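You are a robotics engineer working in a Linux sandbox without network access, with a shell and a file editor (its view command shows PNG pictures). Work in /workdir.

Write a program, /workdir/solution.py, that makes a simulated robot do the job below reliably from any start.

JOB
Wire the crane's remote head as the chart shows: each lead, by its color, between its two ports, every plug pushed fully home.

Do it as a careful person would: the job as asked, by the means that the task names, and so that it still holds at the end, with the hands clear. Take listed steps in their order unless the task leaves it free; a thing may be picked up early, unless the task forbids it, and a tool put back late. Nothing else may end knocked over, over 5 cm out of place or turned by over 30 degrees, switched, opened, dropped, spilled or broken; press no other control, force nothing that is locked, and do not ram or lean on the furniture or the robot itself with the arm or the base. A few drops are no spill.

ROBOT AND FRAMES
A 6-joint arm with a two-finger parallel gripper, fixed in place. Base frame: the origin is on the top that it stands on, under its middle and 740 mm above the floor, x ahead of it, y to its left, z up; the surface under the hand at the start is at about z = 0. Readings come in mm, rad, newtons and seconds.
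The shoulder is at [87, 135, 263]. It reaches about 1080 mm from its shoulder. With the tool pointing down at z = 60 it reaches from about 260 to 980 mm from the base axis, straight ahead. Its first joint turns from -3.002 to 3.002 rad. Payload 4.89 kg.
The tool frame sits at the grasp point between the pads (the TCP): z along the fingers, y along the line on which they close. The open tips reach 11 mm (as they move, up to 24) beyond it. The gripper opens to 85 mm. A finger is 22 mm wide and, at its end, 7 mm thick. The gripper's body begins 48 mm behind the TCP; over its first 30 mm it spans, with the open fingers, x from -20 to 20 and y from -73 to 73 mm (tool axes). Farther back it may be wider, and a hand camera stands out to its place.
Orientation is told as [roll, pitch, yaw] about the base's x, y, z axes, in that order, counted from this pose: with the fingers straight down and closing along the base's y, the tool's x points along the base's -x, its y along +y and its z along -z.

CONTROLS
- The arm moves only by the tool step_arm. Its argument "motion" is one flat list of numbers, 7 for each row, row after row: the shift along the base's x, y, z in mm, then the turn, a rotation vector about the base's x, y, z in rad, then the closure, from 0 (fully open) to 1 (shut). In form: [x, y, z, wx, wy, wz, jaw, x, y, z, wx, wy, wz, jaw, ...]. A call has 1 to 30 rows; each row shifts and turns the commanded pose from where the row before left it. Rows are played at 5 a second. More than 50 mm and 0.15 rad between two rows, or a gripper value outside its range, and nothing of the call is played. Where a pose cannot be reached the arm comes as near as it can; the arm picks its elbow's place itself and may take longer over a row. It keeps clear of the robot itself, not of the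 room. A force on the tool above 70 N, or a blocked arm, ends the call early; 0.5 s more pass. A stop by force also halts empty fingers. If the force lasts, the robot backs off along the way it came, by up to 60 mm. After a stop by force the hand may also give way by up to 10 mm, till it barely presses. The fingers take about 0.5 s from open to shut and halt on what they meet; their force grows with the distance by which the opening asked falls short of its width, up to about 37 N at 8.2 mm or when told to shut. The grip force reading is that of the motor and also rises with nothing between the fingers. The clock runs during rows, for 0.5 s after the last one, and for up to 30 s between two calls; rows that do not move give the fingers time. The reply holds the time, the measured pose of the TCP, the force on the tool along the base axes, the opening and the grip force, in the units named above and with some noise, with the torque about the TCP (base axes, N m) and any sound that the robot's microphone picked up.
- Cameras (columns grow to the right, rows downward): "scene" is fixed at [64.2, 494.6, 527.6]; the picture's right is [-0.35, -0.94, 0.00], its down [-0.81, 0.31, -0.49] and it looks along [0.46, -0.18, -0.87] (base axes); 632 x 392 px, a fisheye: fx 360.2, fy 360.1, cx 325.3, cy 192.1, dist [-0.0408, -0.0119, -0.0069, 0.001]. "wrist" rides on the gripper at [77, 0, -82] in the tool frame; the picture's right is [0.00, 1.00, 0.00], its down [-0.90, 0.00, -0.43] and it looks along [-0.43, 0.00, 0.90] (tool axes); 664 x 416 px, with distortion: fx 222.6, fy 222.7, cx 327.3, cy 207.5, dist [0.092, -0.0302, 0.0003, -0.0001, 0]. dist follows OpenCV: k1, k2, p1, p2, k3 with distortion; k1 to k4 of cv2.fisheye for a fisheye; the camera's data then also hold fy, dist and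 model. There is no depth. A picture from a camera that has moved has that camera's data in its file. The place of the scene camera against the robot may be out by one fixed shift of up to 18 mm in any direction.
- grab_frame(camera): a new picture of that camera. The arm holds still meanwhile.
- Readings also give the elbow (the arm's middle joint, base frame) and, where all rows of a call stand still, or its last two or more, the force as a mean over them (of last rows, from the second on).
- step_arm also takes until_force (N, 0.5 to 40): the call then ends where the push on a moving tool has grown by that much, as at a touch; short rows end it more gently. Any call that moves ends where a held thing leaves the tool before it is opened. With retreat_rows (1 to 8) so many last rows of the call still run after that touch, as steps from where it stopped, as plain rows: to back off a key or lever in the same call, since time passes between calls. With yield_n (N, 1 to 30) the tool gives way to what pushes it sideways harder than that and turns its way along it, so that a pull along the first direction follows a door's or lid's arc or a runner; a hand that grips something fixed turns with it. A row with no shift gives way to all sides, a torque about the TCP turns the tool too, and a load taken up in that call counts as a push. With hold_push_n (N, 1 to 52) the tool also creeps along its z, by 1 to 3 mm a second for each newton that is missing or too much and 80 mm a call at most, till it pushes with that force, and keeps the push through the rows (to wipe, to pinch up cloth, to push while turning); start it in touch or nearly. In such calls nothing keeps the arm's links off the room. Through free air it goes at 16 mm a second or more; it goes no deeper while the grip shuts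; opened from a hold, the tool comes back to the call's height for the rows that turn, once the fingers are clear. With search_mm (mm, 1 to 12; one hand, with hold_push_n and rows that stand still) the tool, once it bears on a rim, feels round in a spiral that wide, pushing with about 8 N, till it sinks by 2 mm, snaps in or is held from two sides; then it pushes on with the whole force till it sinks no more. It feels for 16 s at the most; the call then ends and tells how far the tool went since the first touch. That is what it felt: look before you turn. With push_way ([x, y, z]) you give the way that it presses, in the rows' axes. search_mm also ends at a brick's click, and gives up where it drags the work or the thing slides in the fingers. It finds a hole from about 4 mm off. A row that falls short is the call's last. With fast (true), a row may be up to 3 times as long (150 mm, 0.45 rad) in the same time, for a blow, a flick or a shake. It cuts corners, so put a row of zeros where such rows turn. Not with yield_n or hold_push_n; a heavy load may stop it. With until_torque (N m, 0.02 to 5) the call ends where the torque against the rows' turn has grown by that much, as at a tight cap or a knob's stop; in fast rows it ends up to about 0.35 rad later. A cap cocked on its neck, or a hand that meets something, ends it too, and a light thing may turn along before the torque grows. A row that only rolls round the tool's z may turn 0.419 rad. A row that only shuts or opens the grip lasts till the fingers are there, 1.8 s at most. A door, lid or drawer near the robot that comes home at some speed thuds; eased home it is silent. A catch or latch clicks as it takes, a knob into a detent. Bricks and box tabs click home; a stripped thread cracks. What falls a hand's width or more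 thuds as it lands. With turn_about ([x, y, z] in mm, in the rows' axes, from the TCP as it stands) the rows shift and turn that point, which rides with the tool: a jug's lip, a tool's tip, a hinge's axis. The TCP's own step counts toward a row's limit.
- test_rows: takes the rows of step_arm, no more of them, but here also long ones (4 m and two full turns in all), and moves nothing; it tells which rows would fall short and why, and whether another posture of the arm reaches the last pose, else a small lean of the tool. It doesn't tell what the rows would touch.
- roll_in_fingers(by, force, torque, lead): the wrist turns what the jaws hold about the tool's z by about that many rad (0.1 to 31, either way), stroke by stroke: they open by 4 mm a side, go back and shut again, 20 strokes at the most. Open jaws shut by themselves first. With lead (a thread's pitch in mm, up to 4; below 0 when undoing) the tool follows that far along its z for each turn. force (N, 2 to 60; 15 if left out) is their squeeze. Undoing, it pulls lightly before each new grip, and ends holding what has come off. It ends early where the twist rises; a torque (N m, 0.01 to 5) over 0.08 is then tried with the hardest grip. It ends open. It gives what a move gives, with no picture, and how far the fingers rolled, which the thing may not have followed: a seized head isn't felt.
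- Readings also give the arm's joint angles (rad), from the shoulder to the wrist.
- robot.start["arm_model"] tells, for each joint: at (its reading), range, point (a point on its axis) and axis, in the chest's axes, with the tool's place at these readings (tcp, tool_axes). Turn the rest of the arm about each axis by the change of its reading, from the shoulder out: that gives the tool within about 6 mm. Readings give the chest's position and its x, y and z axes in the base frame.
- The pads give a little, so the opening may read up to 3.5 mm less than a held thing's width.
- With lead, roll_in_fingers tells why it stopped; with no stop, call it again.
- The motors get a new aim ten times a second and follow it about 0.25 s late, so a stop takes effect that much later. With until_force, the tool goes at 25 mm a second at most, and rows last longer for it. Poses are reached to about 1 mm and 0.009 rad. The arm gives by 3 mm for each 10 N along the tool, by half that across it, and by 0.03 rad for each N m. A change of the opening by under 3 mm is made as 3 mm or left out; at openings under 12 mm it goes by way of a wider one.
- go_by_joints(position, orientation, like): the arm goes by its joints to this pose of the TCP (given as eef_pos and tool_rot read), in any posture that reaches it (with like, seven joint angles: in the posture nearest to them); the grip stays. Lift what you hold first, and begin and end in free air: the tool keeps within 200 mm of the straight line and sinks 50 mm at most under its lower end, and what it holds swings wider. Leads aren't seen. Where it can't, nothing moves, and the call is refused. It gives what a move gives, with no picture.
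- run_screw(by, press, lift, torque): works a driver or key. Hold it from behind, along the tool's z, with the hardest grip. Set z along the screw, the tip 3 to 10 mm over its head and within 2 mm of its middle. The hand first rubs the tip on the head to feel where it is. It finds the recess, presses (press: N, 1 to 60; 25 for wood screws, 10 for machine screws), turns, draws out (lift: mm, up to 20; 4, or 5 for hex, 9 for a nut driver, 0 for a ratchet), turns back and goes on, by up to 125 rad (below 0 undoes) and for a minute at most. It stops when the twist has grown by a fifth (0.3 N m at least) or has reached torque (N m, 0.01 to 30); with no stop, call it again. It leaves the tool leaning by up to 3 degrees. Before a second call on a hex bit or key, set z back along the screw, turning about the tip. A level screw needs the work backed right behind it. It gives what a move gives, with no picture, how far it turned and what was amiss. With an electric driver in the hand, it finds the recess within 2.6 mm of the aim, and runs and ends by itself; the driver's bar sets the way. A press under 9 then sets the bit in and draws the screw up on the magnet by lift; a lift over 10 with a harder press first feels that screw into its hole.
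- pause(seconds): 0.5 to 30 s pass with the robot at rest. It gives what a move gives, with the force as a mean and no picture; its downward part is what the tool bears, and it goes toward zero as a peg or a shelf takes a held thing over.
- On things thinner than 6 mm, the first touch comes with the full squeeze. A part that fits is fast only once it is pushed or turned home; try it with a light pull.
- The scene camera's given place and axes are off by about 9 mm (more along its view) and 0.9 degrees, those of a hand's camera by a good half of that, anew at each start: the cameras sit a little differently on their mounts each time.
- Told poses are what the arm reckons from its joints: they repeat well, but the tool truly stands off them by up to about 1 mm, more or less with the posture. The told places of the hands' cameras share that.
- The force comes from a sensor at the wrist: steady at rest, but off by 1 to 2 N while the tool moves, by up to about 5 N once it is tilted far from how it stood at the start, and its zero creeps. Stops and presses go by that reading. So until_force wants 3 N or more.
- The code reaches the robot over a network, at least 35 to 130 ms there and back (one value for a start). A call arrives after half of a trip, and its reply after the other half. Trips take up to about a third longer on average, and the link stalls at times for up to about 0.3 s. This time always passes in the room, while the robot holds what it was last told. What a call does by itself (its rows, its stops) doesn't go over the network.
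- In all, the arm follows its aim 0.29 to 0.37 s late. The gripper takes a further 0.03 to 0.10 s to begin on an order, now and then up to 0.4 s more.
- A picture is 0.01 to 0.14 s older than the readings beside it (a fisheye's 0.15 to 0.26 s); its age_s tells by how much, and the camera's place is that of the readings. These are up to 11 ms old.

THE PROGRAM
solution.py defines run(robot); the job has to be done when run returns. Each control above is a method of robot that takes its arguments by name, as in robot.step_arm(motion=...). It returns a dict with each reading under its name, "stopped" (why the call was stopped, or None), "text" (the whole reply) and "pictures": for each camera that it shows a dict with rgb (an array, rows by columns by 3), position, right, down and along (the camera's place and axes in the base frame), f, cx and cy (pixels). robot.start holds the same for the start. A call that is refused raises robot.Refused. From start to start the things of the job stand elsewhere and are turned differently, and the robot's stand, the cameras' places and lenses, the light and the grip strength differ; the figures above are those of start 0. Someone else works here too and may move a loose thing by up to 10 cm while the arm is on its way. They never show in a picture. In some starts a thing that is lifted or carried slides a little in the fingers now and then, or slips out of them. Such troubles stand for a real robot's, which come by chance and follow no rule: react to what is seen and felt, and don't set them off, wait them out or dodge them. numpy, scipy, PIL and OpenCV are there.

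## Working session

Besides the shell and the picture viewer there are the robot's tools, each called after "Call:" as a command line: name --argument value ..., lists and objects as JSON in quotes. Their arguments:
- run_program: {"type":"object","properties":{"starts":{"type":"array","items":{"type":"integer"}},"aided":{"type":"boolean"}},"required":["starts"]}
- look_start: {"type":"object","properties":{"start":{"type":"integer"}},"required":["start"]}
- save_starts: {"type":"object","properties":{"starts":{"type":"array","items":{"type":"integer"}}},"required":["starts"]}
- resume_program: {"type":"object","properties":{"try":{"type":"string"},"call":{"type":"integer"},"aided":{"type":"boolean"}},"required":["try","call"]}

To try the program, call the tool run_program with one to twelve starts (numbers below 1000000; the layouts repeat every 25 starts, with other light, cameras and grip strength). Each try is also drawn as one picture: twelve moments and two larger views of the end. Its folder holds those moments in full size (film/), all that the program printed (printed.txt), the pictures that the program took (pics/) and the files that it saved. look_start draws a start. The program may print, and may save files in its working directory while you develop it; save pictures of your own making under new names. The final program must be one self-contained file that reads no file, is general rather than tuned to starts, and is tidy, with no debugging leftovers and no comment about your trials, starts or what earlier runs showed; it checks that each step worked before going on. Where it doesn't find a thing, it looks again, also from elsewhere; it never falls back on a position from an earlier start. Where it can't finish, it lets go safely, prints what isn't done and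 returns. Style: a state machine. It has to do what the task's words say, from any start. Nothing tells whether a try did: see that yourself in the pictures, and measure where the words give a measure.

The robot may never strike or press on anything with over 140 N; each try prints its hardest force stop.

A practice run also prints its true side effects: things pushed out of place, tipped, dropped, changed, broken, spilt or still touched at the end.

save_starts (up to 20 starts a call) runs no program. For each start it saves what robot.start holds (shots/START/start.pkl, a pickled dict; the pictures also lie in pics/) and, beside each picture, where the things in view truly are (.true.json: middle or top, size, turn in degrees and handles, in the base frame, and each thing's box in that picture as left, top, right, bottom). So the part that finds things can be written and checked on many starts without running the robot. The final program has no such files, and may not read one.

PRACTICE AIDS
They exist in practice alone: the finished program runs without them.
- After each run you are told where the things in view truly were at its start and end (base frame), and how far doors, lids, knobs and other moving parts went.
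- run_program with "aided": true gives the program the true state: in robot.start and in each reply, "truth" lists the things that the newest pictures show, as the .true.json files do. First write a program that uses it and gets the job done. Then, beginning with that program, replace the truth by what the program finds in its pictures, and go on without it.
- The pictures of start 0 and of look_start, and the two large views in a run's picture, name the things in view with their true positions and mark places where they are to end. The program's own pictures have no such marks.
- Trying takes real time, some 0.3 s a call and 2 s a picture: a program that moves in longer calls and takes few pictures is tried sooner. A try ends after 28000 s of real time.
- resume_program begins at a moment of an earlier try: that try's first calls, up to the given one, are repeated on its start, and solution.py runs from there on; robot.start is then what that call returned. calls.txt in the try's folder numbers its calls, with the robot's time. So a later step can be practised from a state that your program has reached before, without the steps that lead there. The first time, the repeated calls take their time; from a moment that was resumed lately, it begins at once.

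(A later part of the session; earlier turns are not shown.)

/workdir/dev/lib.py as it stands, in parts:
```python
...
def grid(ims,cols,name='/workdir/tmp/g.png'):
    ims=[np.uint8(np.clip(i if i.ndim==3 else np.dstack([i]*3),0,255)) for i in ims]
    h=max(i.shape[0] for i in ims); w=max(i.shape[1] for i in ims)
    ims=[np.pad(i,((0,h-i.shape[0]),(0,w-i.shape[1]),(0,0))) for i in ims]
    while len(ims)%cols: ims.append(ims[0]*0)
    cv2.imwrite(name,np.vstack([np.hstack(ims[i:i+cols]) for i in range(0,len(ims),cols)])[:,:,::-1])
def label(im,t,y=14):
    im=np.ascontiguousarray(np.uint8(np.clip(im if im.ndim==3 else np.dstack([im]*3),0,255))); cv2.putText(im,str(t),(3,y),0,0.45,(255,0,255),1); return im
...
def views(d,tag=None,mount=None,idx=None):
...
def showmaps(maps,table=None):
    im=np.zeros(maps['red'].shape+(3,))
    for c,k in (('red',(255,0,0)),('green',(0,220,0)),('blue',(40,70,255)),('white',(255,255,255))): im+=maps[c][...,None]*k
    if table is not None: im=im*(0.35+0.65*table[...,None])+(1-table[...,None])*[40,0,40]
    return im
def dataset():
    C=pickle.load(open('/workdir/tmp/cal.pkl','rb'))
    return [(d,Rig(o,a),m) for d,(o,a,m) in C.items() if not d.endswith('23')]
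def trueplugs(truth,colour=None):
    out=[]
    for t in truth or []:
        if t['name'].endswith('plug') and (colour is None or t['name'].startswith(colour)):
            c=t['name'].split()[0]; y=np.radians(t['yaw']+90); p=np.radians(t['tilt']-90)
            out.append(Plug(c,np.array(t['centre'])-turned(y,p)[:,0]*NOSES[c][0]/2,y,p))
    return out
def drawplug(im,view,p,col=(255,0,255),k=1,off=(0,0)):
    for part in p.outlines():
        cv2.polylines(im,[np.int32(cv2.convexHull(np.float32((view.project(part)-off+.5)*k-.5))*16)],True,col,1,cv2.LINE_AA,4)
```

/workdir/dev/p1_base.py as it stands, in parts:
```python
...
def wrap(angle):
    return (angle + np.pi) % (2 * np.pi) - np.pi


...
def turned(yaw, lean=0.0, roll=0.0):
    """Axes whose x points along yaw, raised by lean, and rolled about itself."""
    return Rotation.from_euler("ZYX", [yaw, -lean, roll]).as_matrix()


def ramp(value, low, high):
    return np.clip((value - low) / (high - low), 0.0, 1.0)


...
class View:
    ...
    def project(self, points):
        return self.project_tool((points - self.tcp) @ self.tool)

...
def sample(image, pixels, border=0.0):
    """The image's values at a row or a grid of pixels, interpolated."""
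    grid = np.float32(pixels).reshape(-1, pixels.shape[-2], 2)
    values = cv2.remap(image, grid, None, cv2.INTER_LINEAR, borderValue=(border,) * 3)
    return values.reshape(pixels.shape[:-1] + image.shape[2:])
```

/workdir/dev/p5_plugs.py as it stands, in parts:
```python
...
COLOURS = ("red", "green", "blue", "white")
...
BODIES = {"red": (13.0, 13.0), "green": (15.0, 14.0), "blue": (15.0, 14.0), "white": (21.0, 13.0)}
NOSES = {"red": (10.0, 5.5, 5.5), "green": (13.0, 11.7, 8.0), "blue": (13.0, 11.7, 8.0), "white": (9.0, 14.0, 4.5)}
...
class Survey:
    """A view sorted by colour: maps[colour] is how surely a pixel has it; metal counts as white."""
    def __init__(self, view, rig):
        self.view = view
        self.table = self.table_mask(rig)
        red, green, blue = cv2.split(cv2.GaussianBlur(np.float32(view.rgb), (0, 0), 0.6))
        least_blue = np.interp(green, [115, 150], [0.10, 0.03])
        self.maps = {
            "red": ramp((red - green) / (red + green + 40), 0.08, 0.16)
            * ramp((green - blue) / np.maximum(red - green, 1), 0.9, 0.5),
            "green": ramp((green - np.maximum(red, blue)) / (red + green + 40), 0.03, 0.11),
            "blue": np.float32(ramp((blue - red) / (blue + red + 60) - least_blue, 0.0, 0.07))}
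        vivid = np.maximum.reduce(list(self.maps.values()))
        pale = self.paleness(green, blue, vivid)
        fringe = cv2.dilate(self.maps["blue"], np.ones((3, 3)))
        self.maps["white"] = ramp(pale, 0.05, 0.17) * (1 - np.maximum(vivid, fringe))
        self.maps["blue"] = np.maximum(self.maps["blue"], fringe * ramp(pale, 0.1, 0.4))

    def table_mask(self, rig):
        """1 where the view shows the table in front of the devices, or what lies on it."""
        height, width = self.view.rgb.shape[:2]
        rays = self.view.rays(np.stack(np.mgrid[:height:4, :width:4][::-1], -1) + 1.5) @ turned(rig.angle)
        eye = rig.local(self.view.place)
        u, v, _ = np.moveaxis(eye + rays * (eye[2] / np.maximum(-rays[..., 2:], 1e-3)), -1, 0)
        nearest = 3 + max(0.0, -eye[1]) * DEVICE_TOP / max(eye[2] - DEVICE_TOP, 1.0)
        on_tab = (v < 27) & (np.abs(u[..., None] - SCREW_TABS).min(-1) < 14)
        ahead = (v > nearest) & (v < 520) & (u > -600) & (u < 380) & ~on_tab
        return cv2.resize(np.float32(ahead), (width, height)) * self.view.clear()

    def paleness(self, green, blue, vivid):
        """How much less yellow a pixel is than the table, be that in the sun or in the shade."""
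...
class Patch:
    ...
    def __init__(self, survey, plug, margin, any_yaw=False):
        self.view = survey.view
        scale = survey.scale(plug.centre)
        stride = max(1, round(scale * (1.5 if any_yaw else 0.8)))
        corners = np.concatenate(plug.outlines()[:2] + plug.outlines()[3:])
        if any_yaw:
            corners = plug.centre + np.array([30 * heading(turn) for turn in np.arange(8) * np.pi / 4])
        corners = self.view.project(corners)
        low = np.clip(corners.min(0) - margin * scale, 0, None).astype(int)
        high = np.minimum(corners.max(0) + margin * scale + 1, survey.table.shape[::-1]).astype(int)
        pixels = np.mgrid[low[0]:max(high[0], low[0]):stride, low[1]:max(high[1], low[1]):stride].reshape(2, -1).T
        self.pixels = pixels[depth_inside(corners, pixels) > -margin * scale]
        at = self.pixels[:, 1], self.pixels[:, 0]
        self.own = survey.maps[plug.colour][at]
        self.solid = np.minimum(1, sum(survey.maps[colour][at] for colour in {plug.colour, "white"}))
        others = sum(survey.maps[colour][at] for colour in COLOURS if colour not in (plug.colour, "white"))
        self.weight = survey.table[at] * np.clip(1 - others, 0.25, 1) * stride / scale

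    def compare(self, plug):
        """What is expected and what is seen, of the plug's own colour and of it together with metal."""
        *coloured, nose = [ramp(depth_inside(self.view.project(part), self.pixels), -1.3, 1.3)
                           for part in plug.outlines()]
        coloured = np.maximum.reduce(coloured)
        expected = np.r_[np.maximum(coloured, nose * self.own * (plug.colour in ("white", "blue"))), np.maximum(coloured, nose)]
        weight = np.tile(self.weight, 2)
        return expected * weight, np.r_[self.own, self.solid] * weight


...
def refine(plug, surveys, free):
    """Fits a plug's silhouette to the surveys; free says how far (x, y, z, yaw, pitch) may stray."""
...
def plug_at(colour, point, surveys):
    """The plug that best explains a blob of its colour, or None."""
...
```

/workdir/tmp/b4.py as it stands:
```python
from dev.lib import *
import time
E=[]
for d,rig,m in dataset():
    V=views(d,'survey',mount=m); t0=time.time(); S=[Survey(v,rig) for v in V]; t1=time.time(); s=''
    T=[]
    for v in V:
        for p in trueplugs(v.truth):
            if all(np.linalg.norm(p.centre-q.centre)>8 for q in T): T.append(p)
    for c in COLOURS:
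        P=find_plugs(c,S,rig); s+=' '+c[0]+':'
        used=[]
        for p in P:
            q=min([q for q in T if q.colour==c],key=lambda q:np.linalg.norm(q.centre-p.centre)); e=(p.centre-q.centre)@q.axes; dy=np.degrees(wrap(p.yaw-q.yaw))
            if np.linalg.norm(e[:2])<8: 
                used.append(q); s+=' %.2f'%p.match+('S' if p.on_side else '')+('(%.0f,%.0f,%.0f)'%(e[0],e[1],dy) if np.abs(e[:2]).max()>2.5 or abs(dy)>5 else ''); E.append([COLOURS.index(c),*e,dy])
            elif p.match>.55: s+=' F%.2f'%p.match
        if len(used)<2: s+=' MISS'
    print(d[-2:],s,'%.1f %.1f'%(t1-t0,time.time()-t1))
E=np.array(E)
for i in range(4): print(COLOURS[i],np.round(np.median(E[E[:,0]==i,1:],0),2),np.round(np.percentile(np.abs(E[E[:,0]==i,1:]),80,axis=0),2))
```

View /workdir/tmp/g.png

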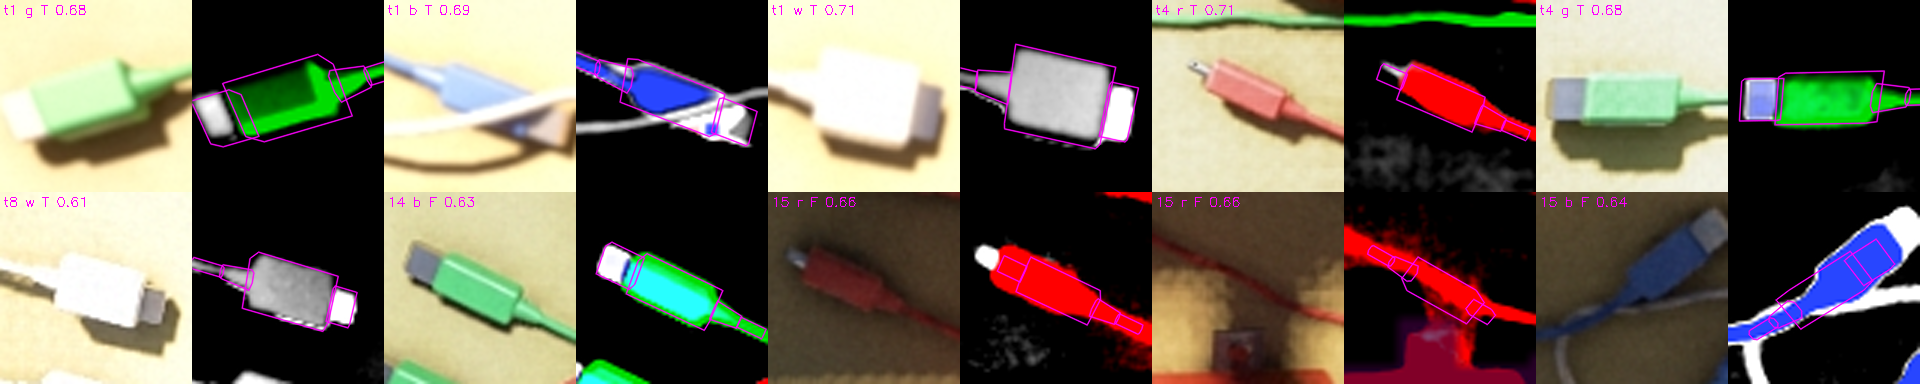

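```bash
cd /workdir; python - <<'E'
s=open('dev/p5_plugs.py').read()
a=s.index("        least_blue = np.interp"); b=s.index("    def table_mask")
s=s[:a]+'''        least_blue = np.float32(np.interp(green, [115, 150], [0.10, 0.03]))
        self.strengths = {
            "red": ((red - green) / (red + green + 40) - 0.08) / 0.08
            * ramp((green - blue) / np.maximum(red - green, 1), 0.9, 0.5),
            "green": ((green - np.maximum(red, blue)) / (red + green + 40) - 0.02) / 0.08,
            "blue": ((blue - red) / (blue + red + 60) - least_blue) / 0.07 * ramp(blue - green, -4, 4)}
        self.maps = {colour: ramp(strength, 0, 1) for colour, strength in self.strengths.items()}
        vivid = np.maximum.reduce(list(self.maps.values()))
        pale = self.paleness(green, blue, vivid)
        fringe = cv2.dilate(self.maps["blue"], np.ones((3, 3)))
        self.strengths["white"] = np.minimum((pale - 0.04) / 0.12, 1.6) * (1 - np.maximum(vivid, fringe))
        self.strengths["blue"] = np.maximum(self.strengths["blue"], fringe * ramp(pale, 0.1, 0.4))
        self.maps = {colour: ramp(strength, 0, 1) for colour, strength in self.strengths.items()}

'''+s[b:]
a=s.index("        self.own = survey.maps"); b=s.index("    def compare")
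s=s[:a]+'''        strength = survey.strengths[plug.colour][at]
        core = np.hypot(*(self.pixels - self.view.project(plug.centre)).T) < 7 * scale
        level = max(0.5, np.percentile(np.r_[0, strength[core]], 60))
        self.own = ramp(strength, max(0, 0.2 * level - 0.3), 0.6 * level)
        metal = (survey.maps["white"][at] + survey.maps["blue"][at]) * (plug.colour != "white")
        self.solid = np.minimum(1, self.own + metal)
        others = sum(survey.maps[colour][at] for colour in COLOURS if colour not in (plug.colour, "white"))
        self.weight = survey.table[at] * np.clip(1 - others, 0.25, 1) * stride / scale

'''+s[b:]
s=s.replace('''        expected = np.r_[np.maximum(coloured, nose * self.own * (plug.colour in ("white", "blue"))), np.maximum(coloured, nose)]
''','''        tinted = nose * self.own * (plug.colour in ("white", "blue"))
        expected = np.r_[np.maximum(coloured, tinted), np.maximum(coloured, nose)]
''')
open('dev/p5_plugs.py','w').write(s)
E
python tmp/b4.py | cut -c1-170; cat > tmp/b6.py <<'E'
from dev.lib import *
ims=[]; E=[]
def crop(v,p,S,txt,k=2,r=48):
    x,y=np.int32(v.project(p.centre)); pad=lambda im:np.pad(im,((r,r),(r,r),(0,0)))[y:y+2*r,x:x+2*r]
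    out=[]
    for im in (v.rgb,np.uint8(np.clip(showmaps(S.maps,S.table),0,255))):
        c=cv2.resize(pad(im),None,fx=k,fy=k,interpolation=cv2.INTER_CUBIC); out.append(c)
    drawplug(out[1],v,p,k=k,off=(x-r,y-r)); return [label(out[0],txt),out[1]]
for d,rig,m in dataset():
    if d[-2:] in('t4','15','16'): continue
    V=views(d,'plug',mount=m)
    for A,B in zip(V[::2],V[1::2]):
        c=A.tag.split()[1]; S=[Survey(A,rig),Survey(B,rig)]
        q=min(trueplugs(B.truth,c),key=lambda q:np.linalg.norm(q.centre-B.tcp))
        p=plug_at(c,q.centre+[2,-2,0],S); p1=refine(p,S,(3,3,0,.1,0)); ps=refine(replace(p1,on_side=True),S,(3,3,0,.1,0)); p2=refine(p1,S,(3,3,1.5,.1,.05))
        e=(p1.centre-q.centre)@q.axes; e2=(p2.centre-q.centre)@q.axes
        E.append([COLOURS.index(c),*e[:2],np.degrees(wrap(p1.yaw-q.yaw)),p1.match,p1.match-ps.match,e2[0],e2[2],np.degrees(p2.pitch-q.pitch)])
        if p1.match<.76 or abs(e[0])>2.5 or (c!='red' and ps.match>p1.match): ims+=crop(B,p1,S[1],'%s %.2f %.2f e%.1f z%.0f p%.0f'%(d[-2:],p1.match,ps.match,e[0],q.centre[2],np.degrees(q.pitch)))
E=np.array(E)
for i in range(4): print(COLOURS[i],np.round(np.median(E[E[:,0]==i,1:],0),2),np.round(np.std(E[E[:,0]==i,1:],axis=0),2))
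print(len(ims)//2); grid(ims[:60],10)
E
python tmp/b6.py
```

```text
t1  r: 0.79 0.78(-2,3,-0) g: 0.82 0.79 b: 0.81 0.71 w: 0.87 0.86 0.1 2.6
t2  r: 0.85 0.83 g: 0.89 0.87 b: 0.86 0.86 w: 0.90 0.89 0.1 1.5
t3  r: 0.82 0.78 g: 0.81 0.79(-3,0,0) b: 0.83 0.82 w: 0.89 0.89 F0.65 0.1 1.9
t4  r: F0.74 0.73(-1,7,-1) MISS g: 0.84(2,7,-0) 0.78(3,7,0) b: 0.84(-5,-5,-1) 0.83(-4,-6,0) w: F0.84 0.79(-3,-5,1) MISS 0.1 2.1
t6  r: 0.83 0.81 g: 0.86 0.83 b: 0.85 0.84 w: 0.89 0.88 0.1 1.7
t7  r: 0.83 0.74 g: 0.86 0.81 b: 0.82 0.81 w: 0.85 0.85 0.1 1.7
t8  r: 0.78(-1,3,0) 0.77 g: 0.84 0.83 b: 0.81 0.80 w: 0.89 0.88 0.1 1.4
t9  r: 0.83 0.81 g: 0.89 0.84 b: 0.85 0.84(-3,-0,-1) w: 0.91 0.88 0.1 2.5
10  r: 0.79 0.73 g: 0.86 0.84 b: 0.82 0.80(-3,-1,-0) w: 0.89 0.89 F0.61 0.1 2.1
11  r: 0.87 0.87 g: 0.89 0.86 b: 0.80 0.79 w: 0.91 0.88 0.1 2.3
12  r: 0.80 0.77 g: 0.86 0.85 b: 0.80(-3,-1,-0) 0.78(-3,-2,-1) w: 0.90 0.87 F0.63 0.1 1.7
13  r: 0.90 0.89 F0.62 F0.58 g: 0.88 0.88 b: 0.82 0.82 F0.59 w: 0.87 0.84 F0.72 F0.69 0.1 3.1
14  r: 0.84 0.82 g: 0.89 0.85 b: 0.86 0.84 w: 0.90 0.90 0.1 1.8
15  r: F0.83 F0.72 F0.57 F0.56 MISS g: F0.87 F0.84 MISS b: 0.82(5,-5,-1) 0.79(5,-5,-1) F0.64 w: 0.86(7,-2,-0) 0.85(7,-2,-1) 0.1 3.8
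16  r: F0.80 0.76(-5,-2,0) MISS g: 0.82(-2,-4,0) 0.82(-1,-6,0) b: 0.78(0,8,-0) 0.77(3,6,0) w: F0.82 0.82(6,4,1) MISS 0.1 2.6
17  r: 0.85 0.73(-0,3,0) g: 0.81 0.81 b: 0.82(-3,-0,1) 0.81(-3,-1,0) w: 0.90 0.88 0.1 1.7
18  r: 0.81 0.76 g: 0.87(-3,1,1) 0.85 b: 0.81 0.80 w: 0.87 0.86 0.1 1.7
19  r: 0.87 0.85 g: 0.79 0.78 b: 0.82 0.78 w: 0.90 0.90 0.1 2.4
21  r: 0.84 0.80 g: 0.86 0.86 b: 0.84 0.84 w: 0.90 0.89 0.1 2.2
22  r: 0.82 0.79 g: 0.87 0.86 b: 0.82 0.82 w: 0.87 0.85 0.1 1.8
24  r: 0.77 0.75 g: 0.84 0.83 b: 0.80 0.79(-3,-1,-0) w: 0.87 0.86 0.1 1.3
red [-1.09  1.18 -0.5  -0.09] [1.74 1.99 0.5  1.04]
green [-1.04  0.72  0.    0.43] [1.7  1.29 0.   0.73]
blue [-1.99 -0.65  0.   -0.35] [2.69 1.5  0.   1.01]
white [-0.71 -0.37 -0.5  -0.25] [1.7  0.96 0.5  0.9 ]
red [-0.99  1.07  0.01  0.81  0.   -0.55  1.83  6.  ] [ 0.71  0.79 28.95  0.05  0.    0.89  2.02  2.69]
green [-1.98  0.35  0.34  0.87  0.05 -2.09 -1.06  8.99] [0.75 0.37 0.39 0.03 0.02 0.9  1.98 3.43]
blue [-1.3  -0.51 -0.26  0.83  0.04 -1.31  1.39 -4.54] [0.74 0.66 0.42 0.03 0.01 1.12 1.48 2.18]
white [-0.42 -0.36 -0.12  0.88  0.21 -0.84  3.15 -7.12] [0.75 0.48 0.67 0.02 0.02 1.01 1.34 3.05]
16
```

View /workdir/tmp/g.png

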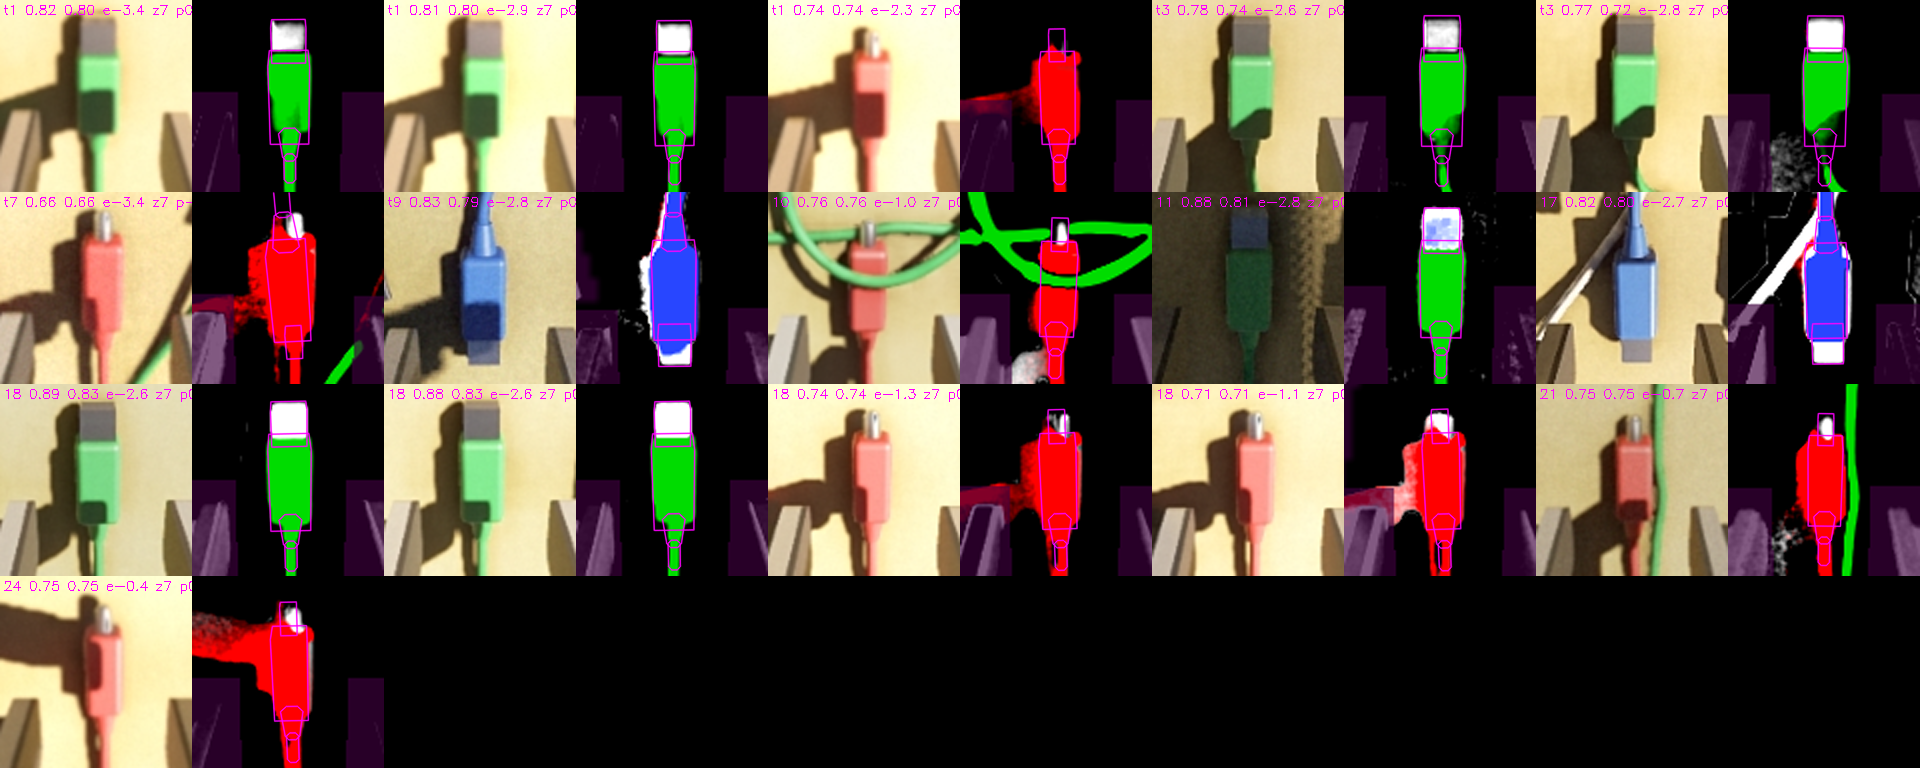

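```bash
cd /workdir; python - <<'E'
s=open('dev/p5_plugs.py').read()
s=s.replace('''            "red": ((red - green) / (red + green + 40) - 0.08) / 0.08
            * ramp((green - blue) / np.maximum(red - green, 1), 0.9, 0.5),
''','''            "red": ((red - green - 1.3 * np.maximum(green - blue, 0)) / (red + green + 40) - 0.025) / 0.08,
''')
open('dev/p5_plugs.py','w').write(s)
E
cat > tmp/b7.py <<'E'
from dev.lib import *
import dev.lib as L
acc={}
x,y=np.meshgrid(np.arange(-50,30,.125),np.arange(-15,15,.125))
for d,rig,m in dataset():
    if d[-2:] in('t4','15','16'): continue
    for A in views(d,'plugA',mount=m):
        c=A.tag.split()[1]
        t=min([t for t in A.truth if t['name'].startswith(c+' p')],key=lambda t:np.linalg.norm(t['centre']-A.tcp))
        if t['tilt']!=90 or t['centre'][2]!=7: continue
        ax=turned(np.radians(t['yaw']+90))
        for zz in (BODIES[c][1],BODIES[c][1]/2+NOSES[c][2]/2,BODIES[c][1]/2):
            P=np.array([*t['centre'][:2],zz])+x[...,None]*ax[:,0]+y[...,None]*ax[:,1]
            acc.setdefault((c,zz),[]).append(np.float32(sample(A.rgb,A.project(P))))
ims=[]
for k,v in acc.items():
    im=np.mean(v,0); im[:,::40]*=.7; im[::40]*=.7; im[:,400]=(255,0,255); ims.append(label(im,k))
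grid(ims,3)
E
python tmp/b7.py
```

```text
(no output)
```

View /workdir/tmp/g.png

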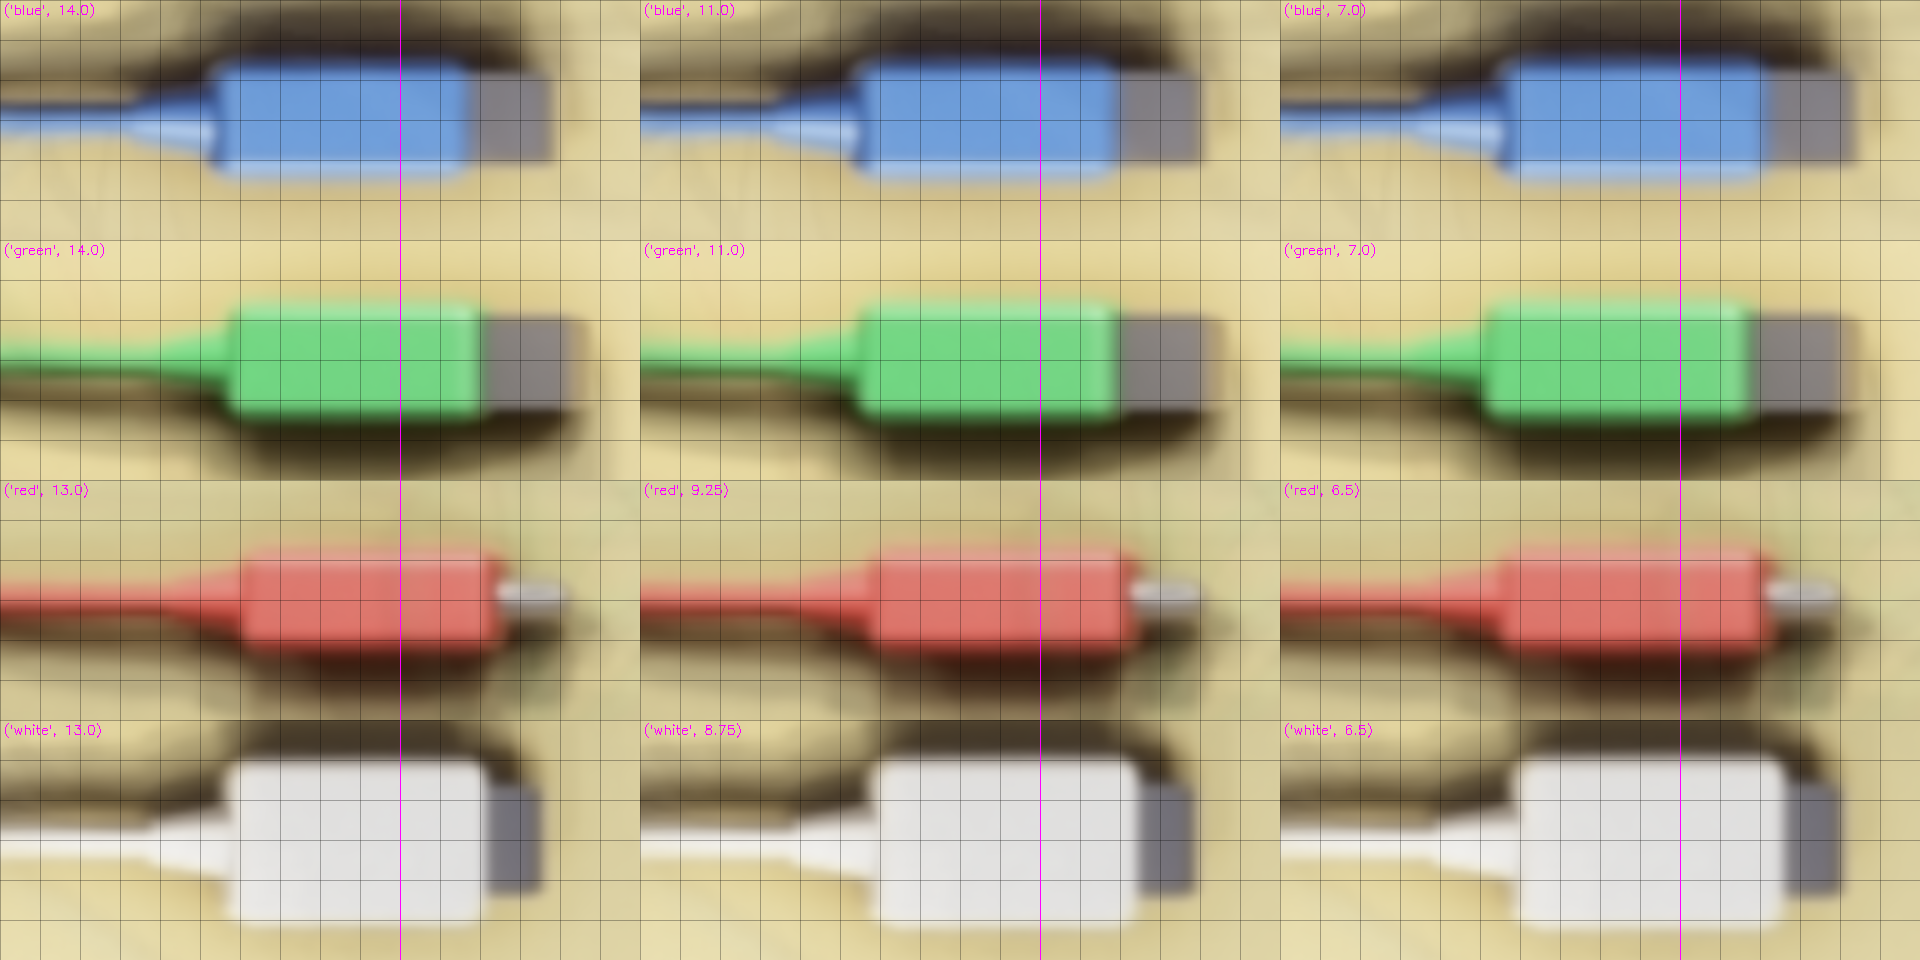

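```bash
cd /workdir; ls; ls dev tmp runs | head -120; cat dev/p1_base.py dev/p2_arm.py
```

```text
dev
pics
runs
shots
solution.py
start0
tmp
dev:
__pycache__
lib.py
p1_base.py
p2_arm.py
p3_rig.py
p4_ports.py
p5_plugs.py
xa.py
xb.py

runs:
002_start1
004_start0
005_start0
006_start0
007_start0
008_start10
008_start18
008_start27
010_start1
011_start0
011_start10
011_start11
011_start12
011_start2
011_start3
011_start4
011_start5
011_start6
011_start7
011_start8
011_start9
012_start13
012_start14
012_start15
012_start16
012_start17
012_start18
012_start19
012_start20
012_start21
012_start22
012_start23
012_start24
013_start0
013_start23
014_start0
015_start0
016_start0
017_start0

tmp:
a1.py
a2.py
a3.py
a4.py
a5.py
a6.py
a7.py
a8.py
a9.py
b1.py
b2.py
b3.py
b4.py
b5.py
b6.py
b7.py
cal.pkl
cal0.npy
cam.py
g.png
g2.png
grid.py
m0.png
m1.png
m2.png
m3.png
m4.png
mont.py
mont2.py
t1.py
t2.py
t3.py
t4.py
t5.py
v.py
"""Wires the crane's remote head: four leads, eight plugs, each pushed home in its port.

Lengths are in mm and angles in rad. The rig frame has its origin on the table under the middle
of the controller's front, u along the row of devices toward the battery, v out of the fronts.
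"""
from dataclasses import dataclass, replace
from functools import cache

import cv2
import numpy as np
from scipy.optimize import least_squares, minimize
from scipy.spatial.transform import Rotation

UP = np.array([0.0, 0.0, 1.0])
TOOL_DOWN = np.diag([-1.0, 1.0, -1.0])
FULL_OPENING = 85.0
CAMERA_PLACE = np.array([77.0, 0.0, -82.0])
CAMERA_AXES = np.array([[0.0, -0.9026, -0.4305], [1.0, 0.0, 0.0], [0.0, -0.4305, 0.9026]])


def wrap(angle):
    return (angle + np.pi) % (2 * np.pi) - np.pi


def heading(angle):
    return np.array([np.cos(angle), np.sin(angle), 0.0])


def turned(yaw, lean=0.0, roll=0.0):
    """Axes whose x points along yaw, raised by lean, and rolled about itself."""
    return Rotation.from_euler("ZYX", [yaw, -lean, roll]).as_matrix()


def ramp(value, low, high):
    return np.clip((value - low) / (high - low), 0.0, 1.0)


def finger_reach(opening):
    """How far the fingertips stand beyond the TCP."""
    return np.interp(opening, [0, 20, 40, 60, 75, 85], [24.0, 23.9, 22.6, 19.5, 15.2, 11.0])


# ---------------------------------------------------------------- camera


class View:
    """A wrist picture with the camera's pose, reckoned from the tool and the mount's error."""

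    def __init__(self, picture, tcp, opening, mount):
        self.rgb = picture["rgb"]
        self.tcp = np.array(tcp, float)
        self.opening = opening
        self.mount = mount
        told = np.array([picture["right"], picture["down"], picture["along"]]).T
        self.tool = Rotation.from_matrix(told @ CAMERA_AXES.T).as_matrix()
        self.focal = np.array([picture["f"], picture["fy"]])
        self.middle = np.array([picture["cx"], picture["cy"]])
        self.dist = np.array(picture["dist"], float)

    @property
    def place(self):
        return self.tcp + self.tool @ (CAMERA_PLACE + self.mount[:3])

    @property
    def camera_axes(self):
        return CAMERA_AXES @ cv2.Rodrigues(self.mount[3:])[0]

    def project_tool(self, points):
        """Pixels of points in the tool frame; those outside the lens's field go to (-99, -99)."""
        local = (points - CAMERA_PLACE - self.mount[:3]) @ self.camera_axes
        depth = np.maximum(local[..., 2], 1e-3)
        x, y = local[..., 0] / depth, local[..., 1] / depth
        square = x * x + y * y
        k1, k2, p1, p2, k3 = self.dist
        gain = 1 + square * (k1 + square * (k2 + square * k3))
        pixels = np.stack([x * gain + 2 * p1 * x * y + p2 * (square + 2 * x * x),
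                           y * gain + 2 * p2 * x * y + p1 * (square + 2 * y * y)], -1)
        return np.where((square < 3.0)[..., None], pixels * self.focal + self.middle, -99.0)

    def project(self, points):
        return self.project_tool((points - self.tcp) @ self.tool)

    def rays(self, pixels):
        """Directions in the base frame of a grid of pixels."""
        lens = np.array([[self.focal[0], 0, self.middle[0]], [0, self.focal[1], self.middle[1]], [0, 0, 1]])
        flat = cv2.undistortPoints(np.float64(pixels).reshape(-1, 1, 2), lens, self.dist).reshape(pixels.shape)
        return np.concatenate([flat, np.ones_like(flat[..., :1])], -1) @ (self.tool @ self.camera_axes).T

    def clear(self):
        """1 where the picture shows the room, 0 where the gripper may be in the way."""
        mask = np.ones(self.rgb.shape[:2], np.float32)
        outline = np.array([[-5, -6], [22, -6], [38, 10], [66, 48], [104, 56], [170, 84], [340, 165], [340, 250],
                            [self.opening / 2.5 - 14, 250], [-6, 55]])
        for side in (-1, 1):
            tip = self.project_tool(np.array([11, side * self.opening / 2, finger_reach(self.opening)]))
            cv2.fillPoly(mask, [np.int32(tip + outline * [side, 1])], 0)
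        mask[-40:] = 0
        return mask


def sample(image, pixels, border=0.0):
    """The image's values at a row or a grid of pixels, interpolated."""
    grid = np.float32(pixels).reshape(-1, pixels.shape[-2], 2)
    values = cv2.remap(image, grid, None, cv2.INTER_LINEAR, borderValue=(border,) * 3)
    return values.reshape(pixels.shape[:-1] + image.shape[2:])


# ---------------------------------------------------------------- arm


class Arm:
    """Moves the tool by place and (yaw, lean, roll), with the yaw counted without wrapping."""

    def __init__(self, robot):
        self.robot = robot
        self.reading = robot.start
        self.mount = np.zeros(6)
        self.closure = 1 - self.opening / FULL_OPENING
        self.aim = self.place
        self.aim_axes = self.axes
        joints = self.reading["joint angles"]
        self.angles = np.array([joints[0] - joints[-1], 0.0, 0.0])
        self.angles = self.measured_angles()

    @property
    def place(self):
        return np.array(self.reading["eef_pos"], float)

    @property
    def axes(self):
        return Rotation.from_euler("xyz", self.reading["tool_rot"]).as_matrix()

    @property
    def opening(self):
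        return self.reading["grip_width"]

    @property
    def force(self):
        return np.array(self.reading["contact_force"], float)

    def measured_angles(self):
        yaw, dip, roll = Rotation.from_matrix(self.axes).as_euler("ZYX")
        return np.array([self.angles[0] + wrap(yaw - self.angles[0]), -dip, roll])

    @staticmethod
    def free_yaw(place):
        """The yaw at which the last joint is in the middle of its range, with the tool at place."""
        return np.arctan2(place[1], place[0]) - np.arcsin(min(1.0, 145 / np.hypot(*place[:2])))

    def yaw_near(self, yaw, place):
        middle = self.free_yaw(place)
        return middle + wrap(yaw - middle)

    def play(self, rows, **options):
        """Plays rows of shift and turn, and keeps track of the commanded pose."""
        rows = np.array(rows, float).reshape(-1, 6)
        motion = np.c_[rows, np.full(len(rows), np.clip(self.closure, 0, 1))]
        self.reading = self.robot.step_arm(motion=motion.ravel().tolist(), **options)
        begin = self.aim
        for row in rows:
            self.aim = self.aim + row[:3]
            self.aim_axes = Rotation.from_rotvec(row[3:]).as_matrix() @ self.aim_axes
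        stopped = self.reading["stopped"]
        way = self.aim - begin
        if stopped and "row's line" in stopped and way.any():
            self.aim = begin + way * np.dot(self.place - begin, way) / np.dot(way, way)
        lag = self.place - self.aim
        twist = Rotation.from_matrix(self.axes @ self.aim_axes.T).as_rotvec()
        share = 0.25 if way.any() and np.linalg.norm(self.force) < 3 else 0.0
        if stopped and ("row's line" not in stopped or np.linalg.norm(lag) > 3 or rows[:, 3:].any()):
            share = 1.0
        self.aim = self.aim + share * lag
        self.aim_axes = Rotation.from_rotvec(share * twist).as_matrix() @ self.aim_axes
        return not stopped

    def move(self, place, angles=None, step=40.0, turn=0.13, **options):
        """Goes straight to a pose; False if the move was stopped on the way."""
        place = np.array(place, float)
        angles = self.angles if angles is None else np.pad(np.float64(angles), (0, 3 - len(angles)))
        first, start = self.angles, self.aim
        count = int(max(np.linalg.norm(place - start) / step, np.abs(angles - first).sum() / turn)) + 1
        for done in range(0, count, 28):
            rows, at, axes = [], self.aim, self.aim_axes
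            for share in np.arange(done + 1, min(done + 28, count) + 1) / count:
                self.angles = first + share * (angles - first)
                goal, goal_axes = start + share * (place - start), turned(*self.angles)
                spin = Rotation.from_matrix(goal_axes @ axes.T).as_rotvec()
                spin *= min(1.0, 0.149 / max(np.linalg.norm(spin), 1e-9))
                rows.append(np.r_[goal - at, spin])
                at, axes = goal, Rotation.from_rotvec(spin).as_matrix() @ axes
            if not self.play(rows + [np.zeros(6)], **options):
                joints = self.reading["joint angles"]
                self.angles = np.array([joints[0] - joints[-1], 0.0, 0.0])
                self.angles = self.measured_angles()
                return False
        return True

    def shift(self, offset, **options):
        return self.move(self.aim + offset, **options)

    def set_opening(self, opening):
        self.closure = 1 - opening / FULL_OPENING
        self.play(np.zeros((2, 6)))

    def look(self):
        picture = self.robot.grab_frame(camera="wrist")["pictures"]["wrist"]
        return View(picture, self.place, self.opening, self.mount)
```

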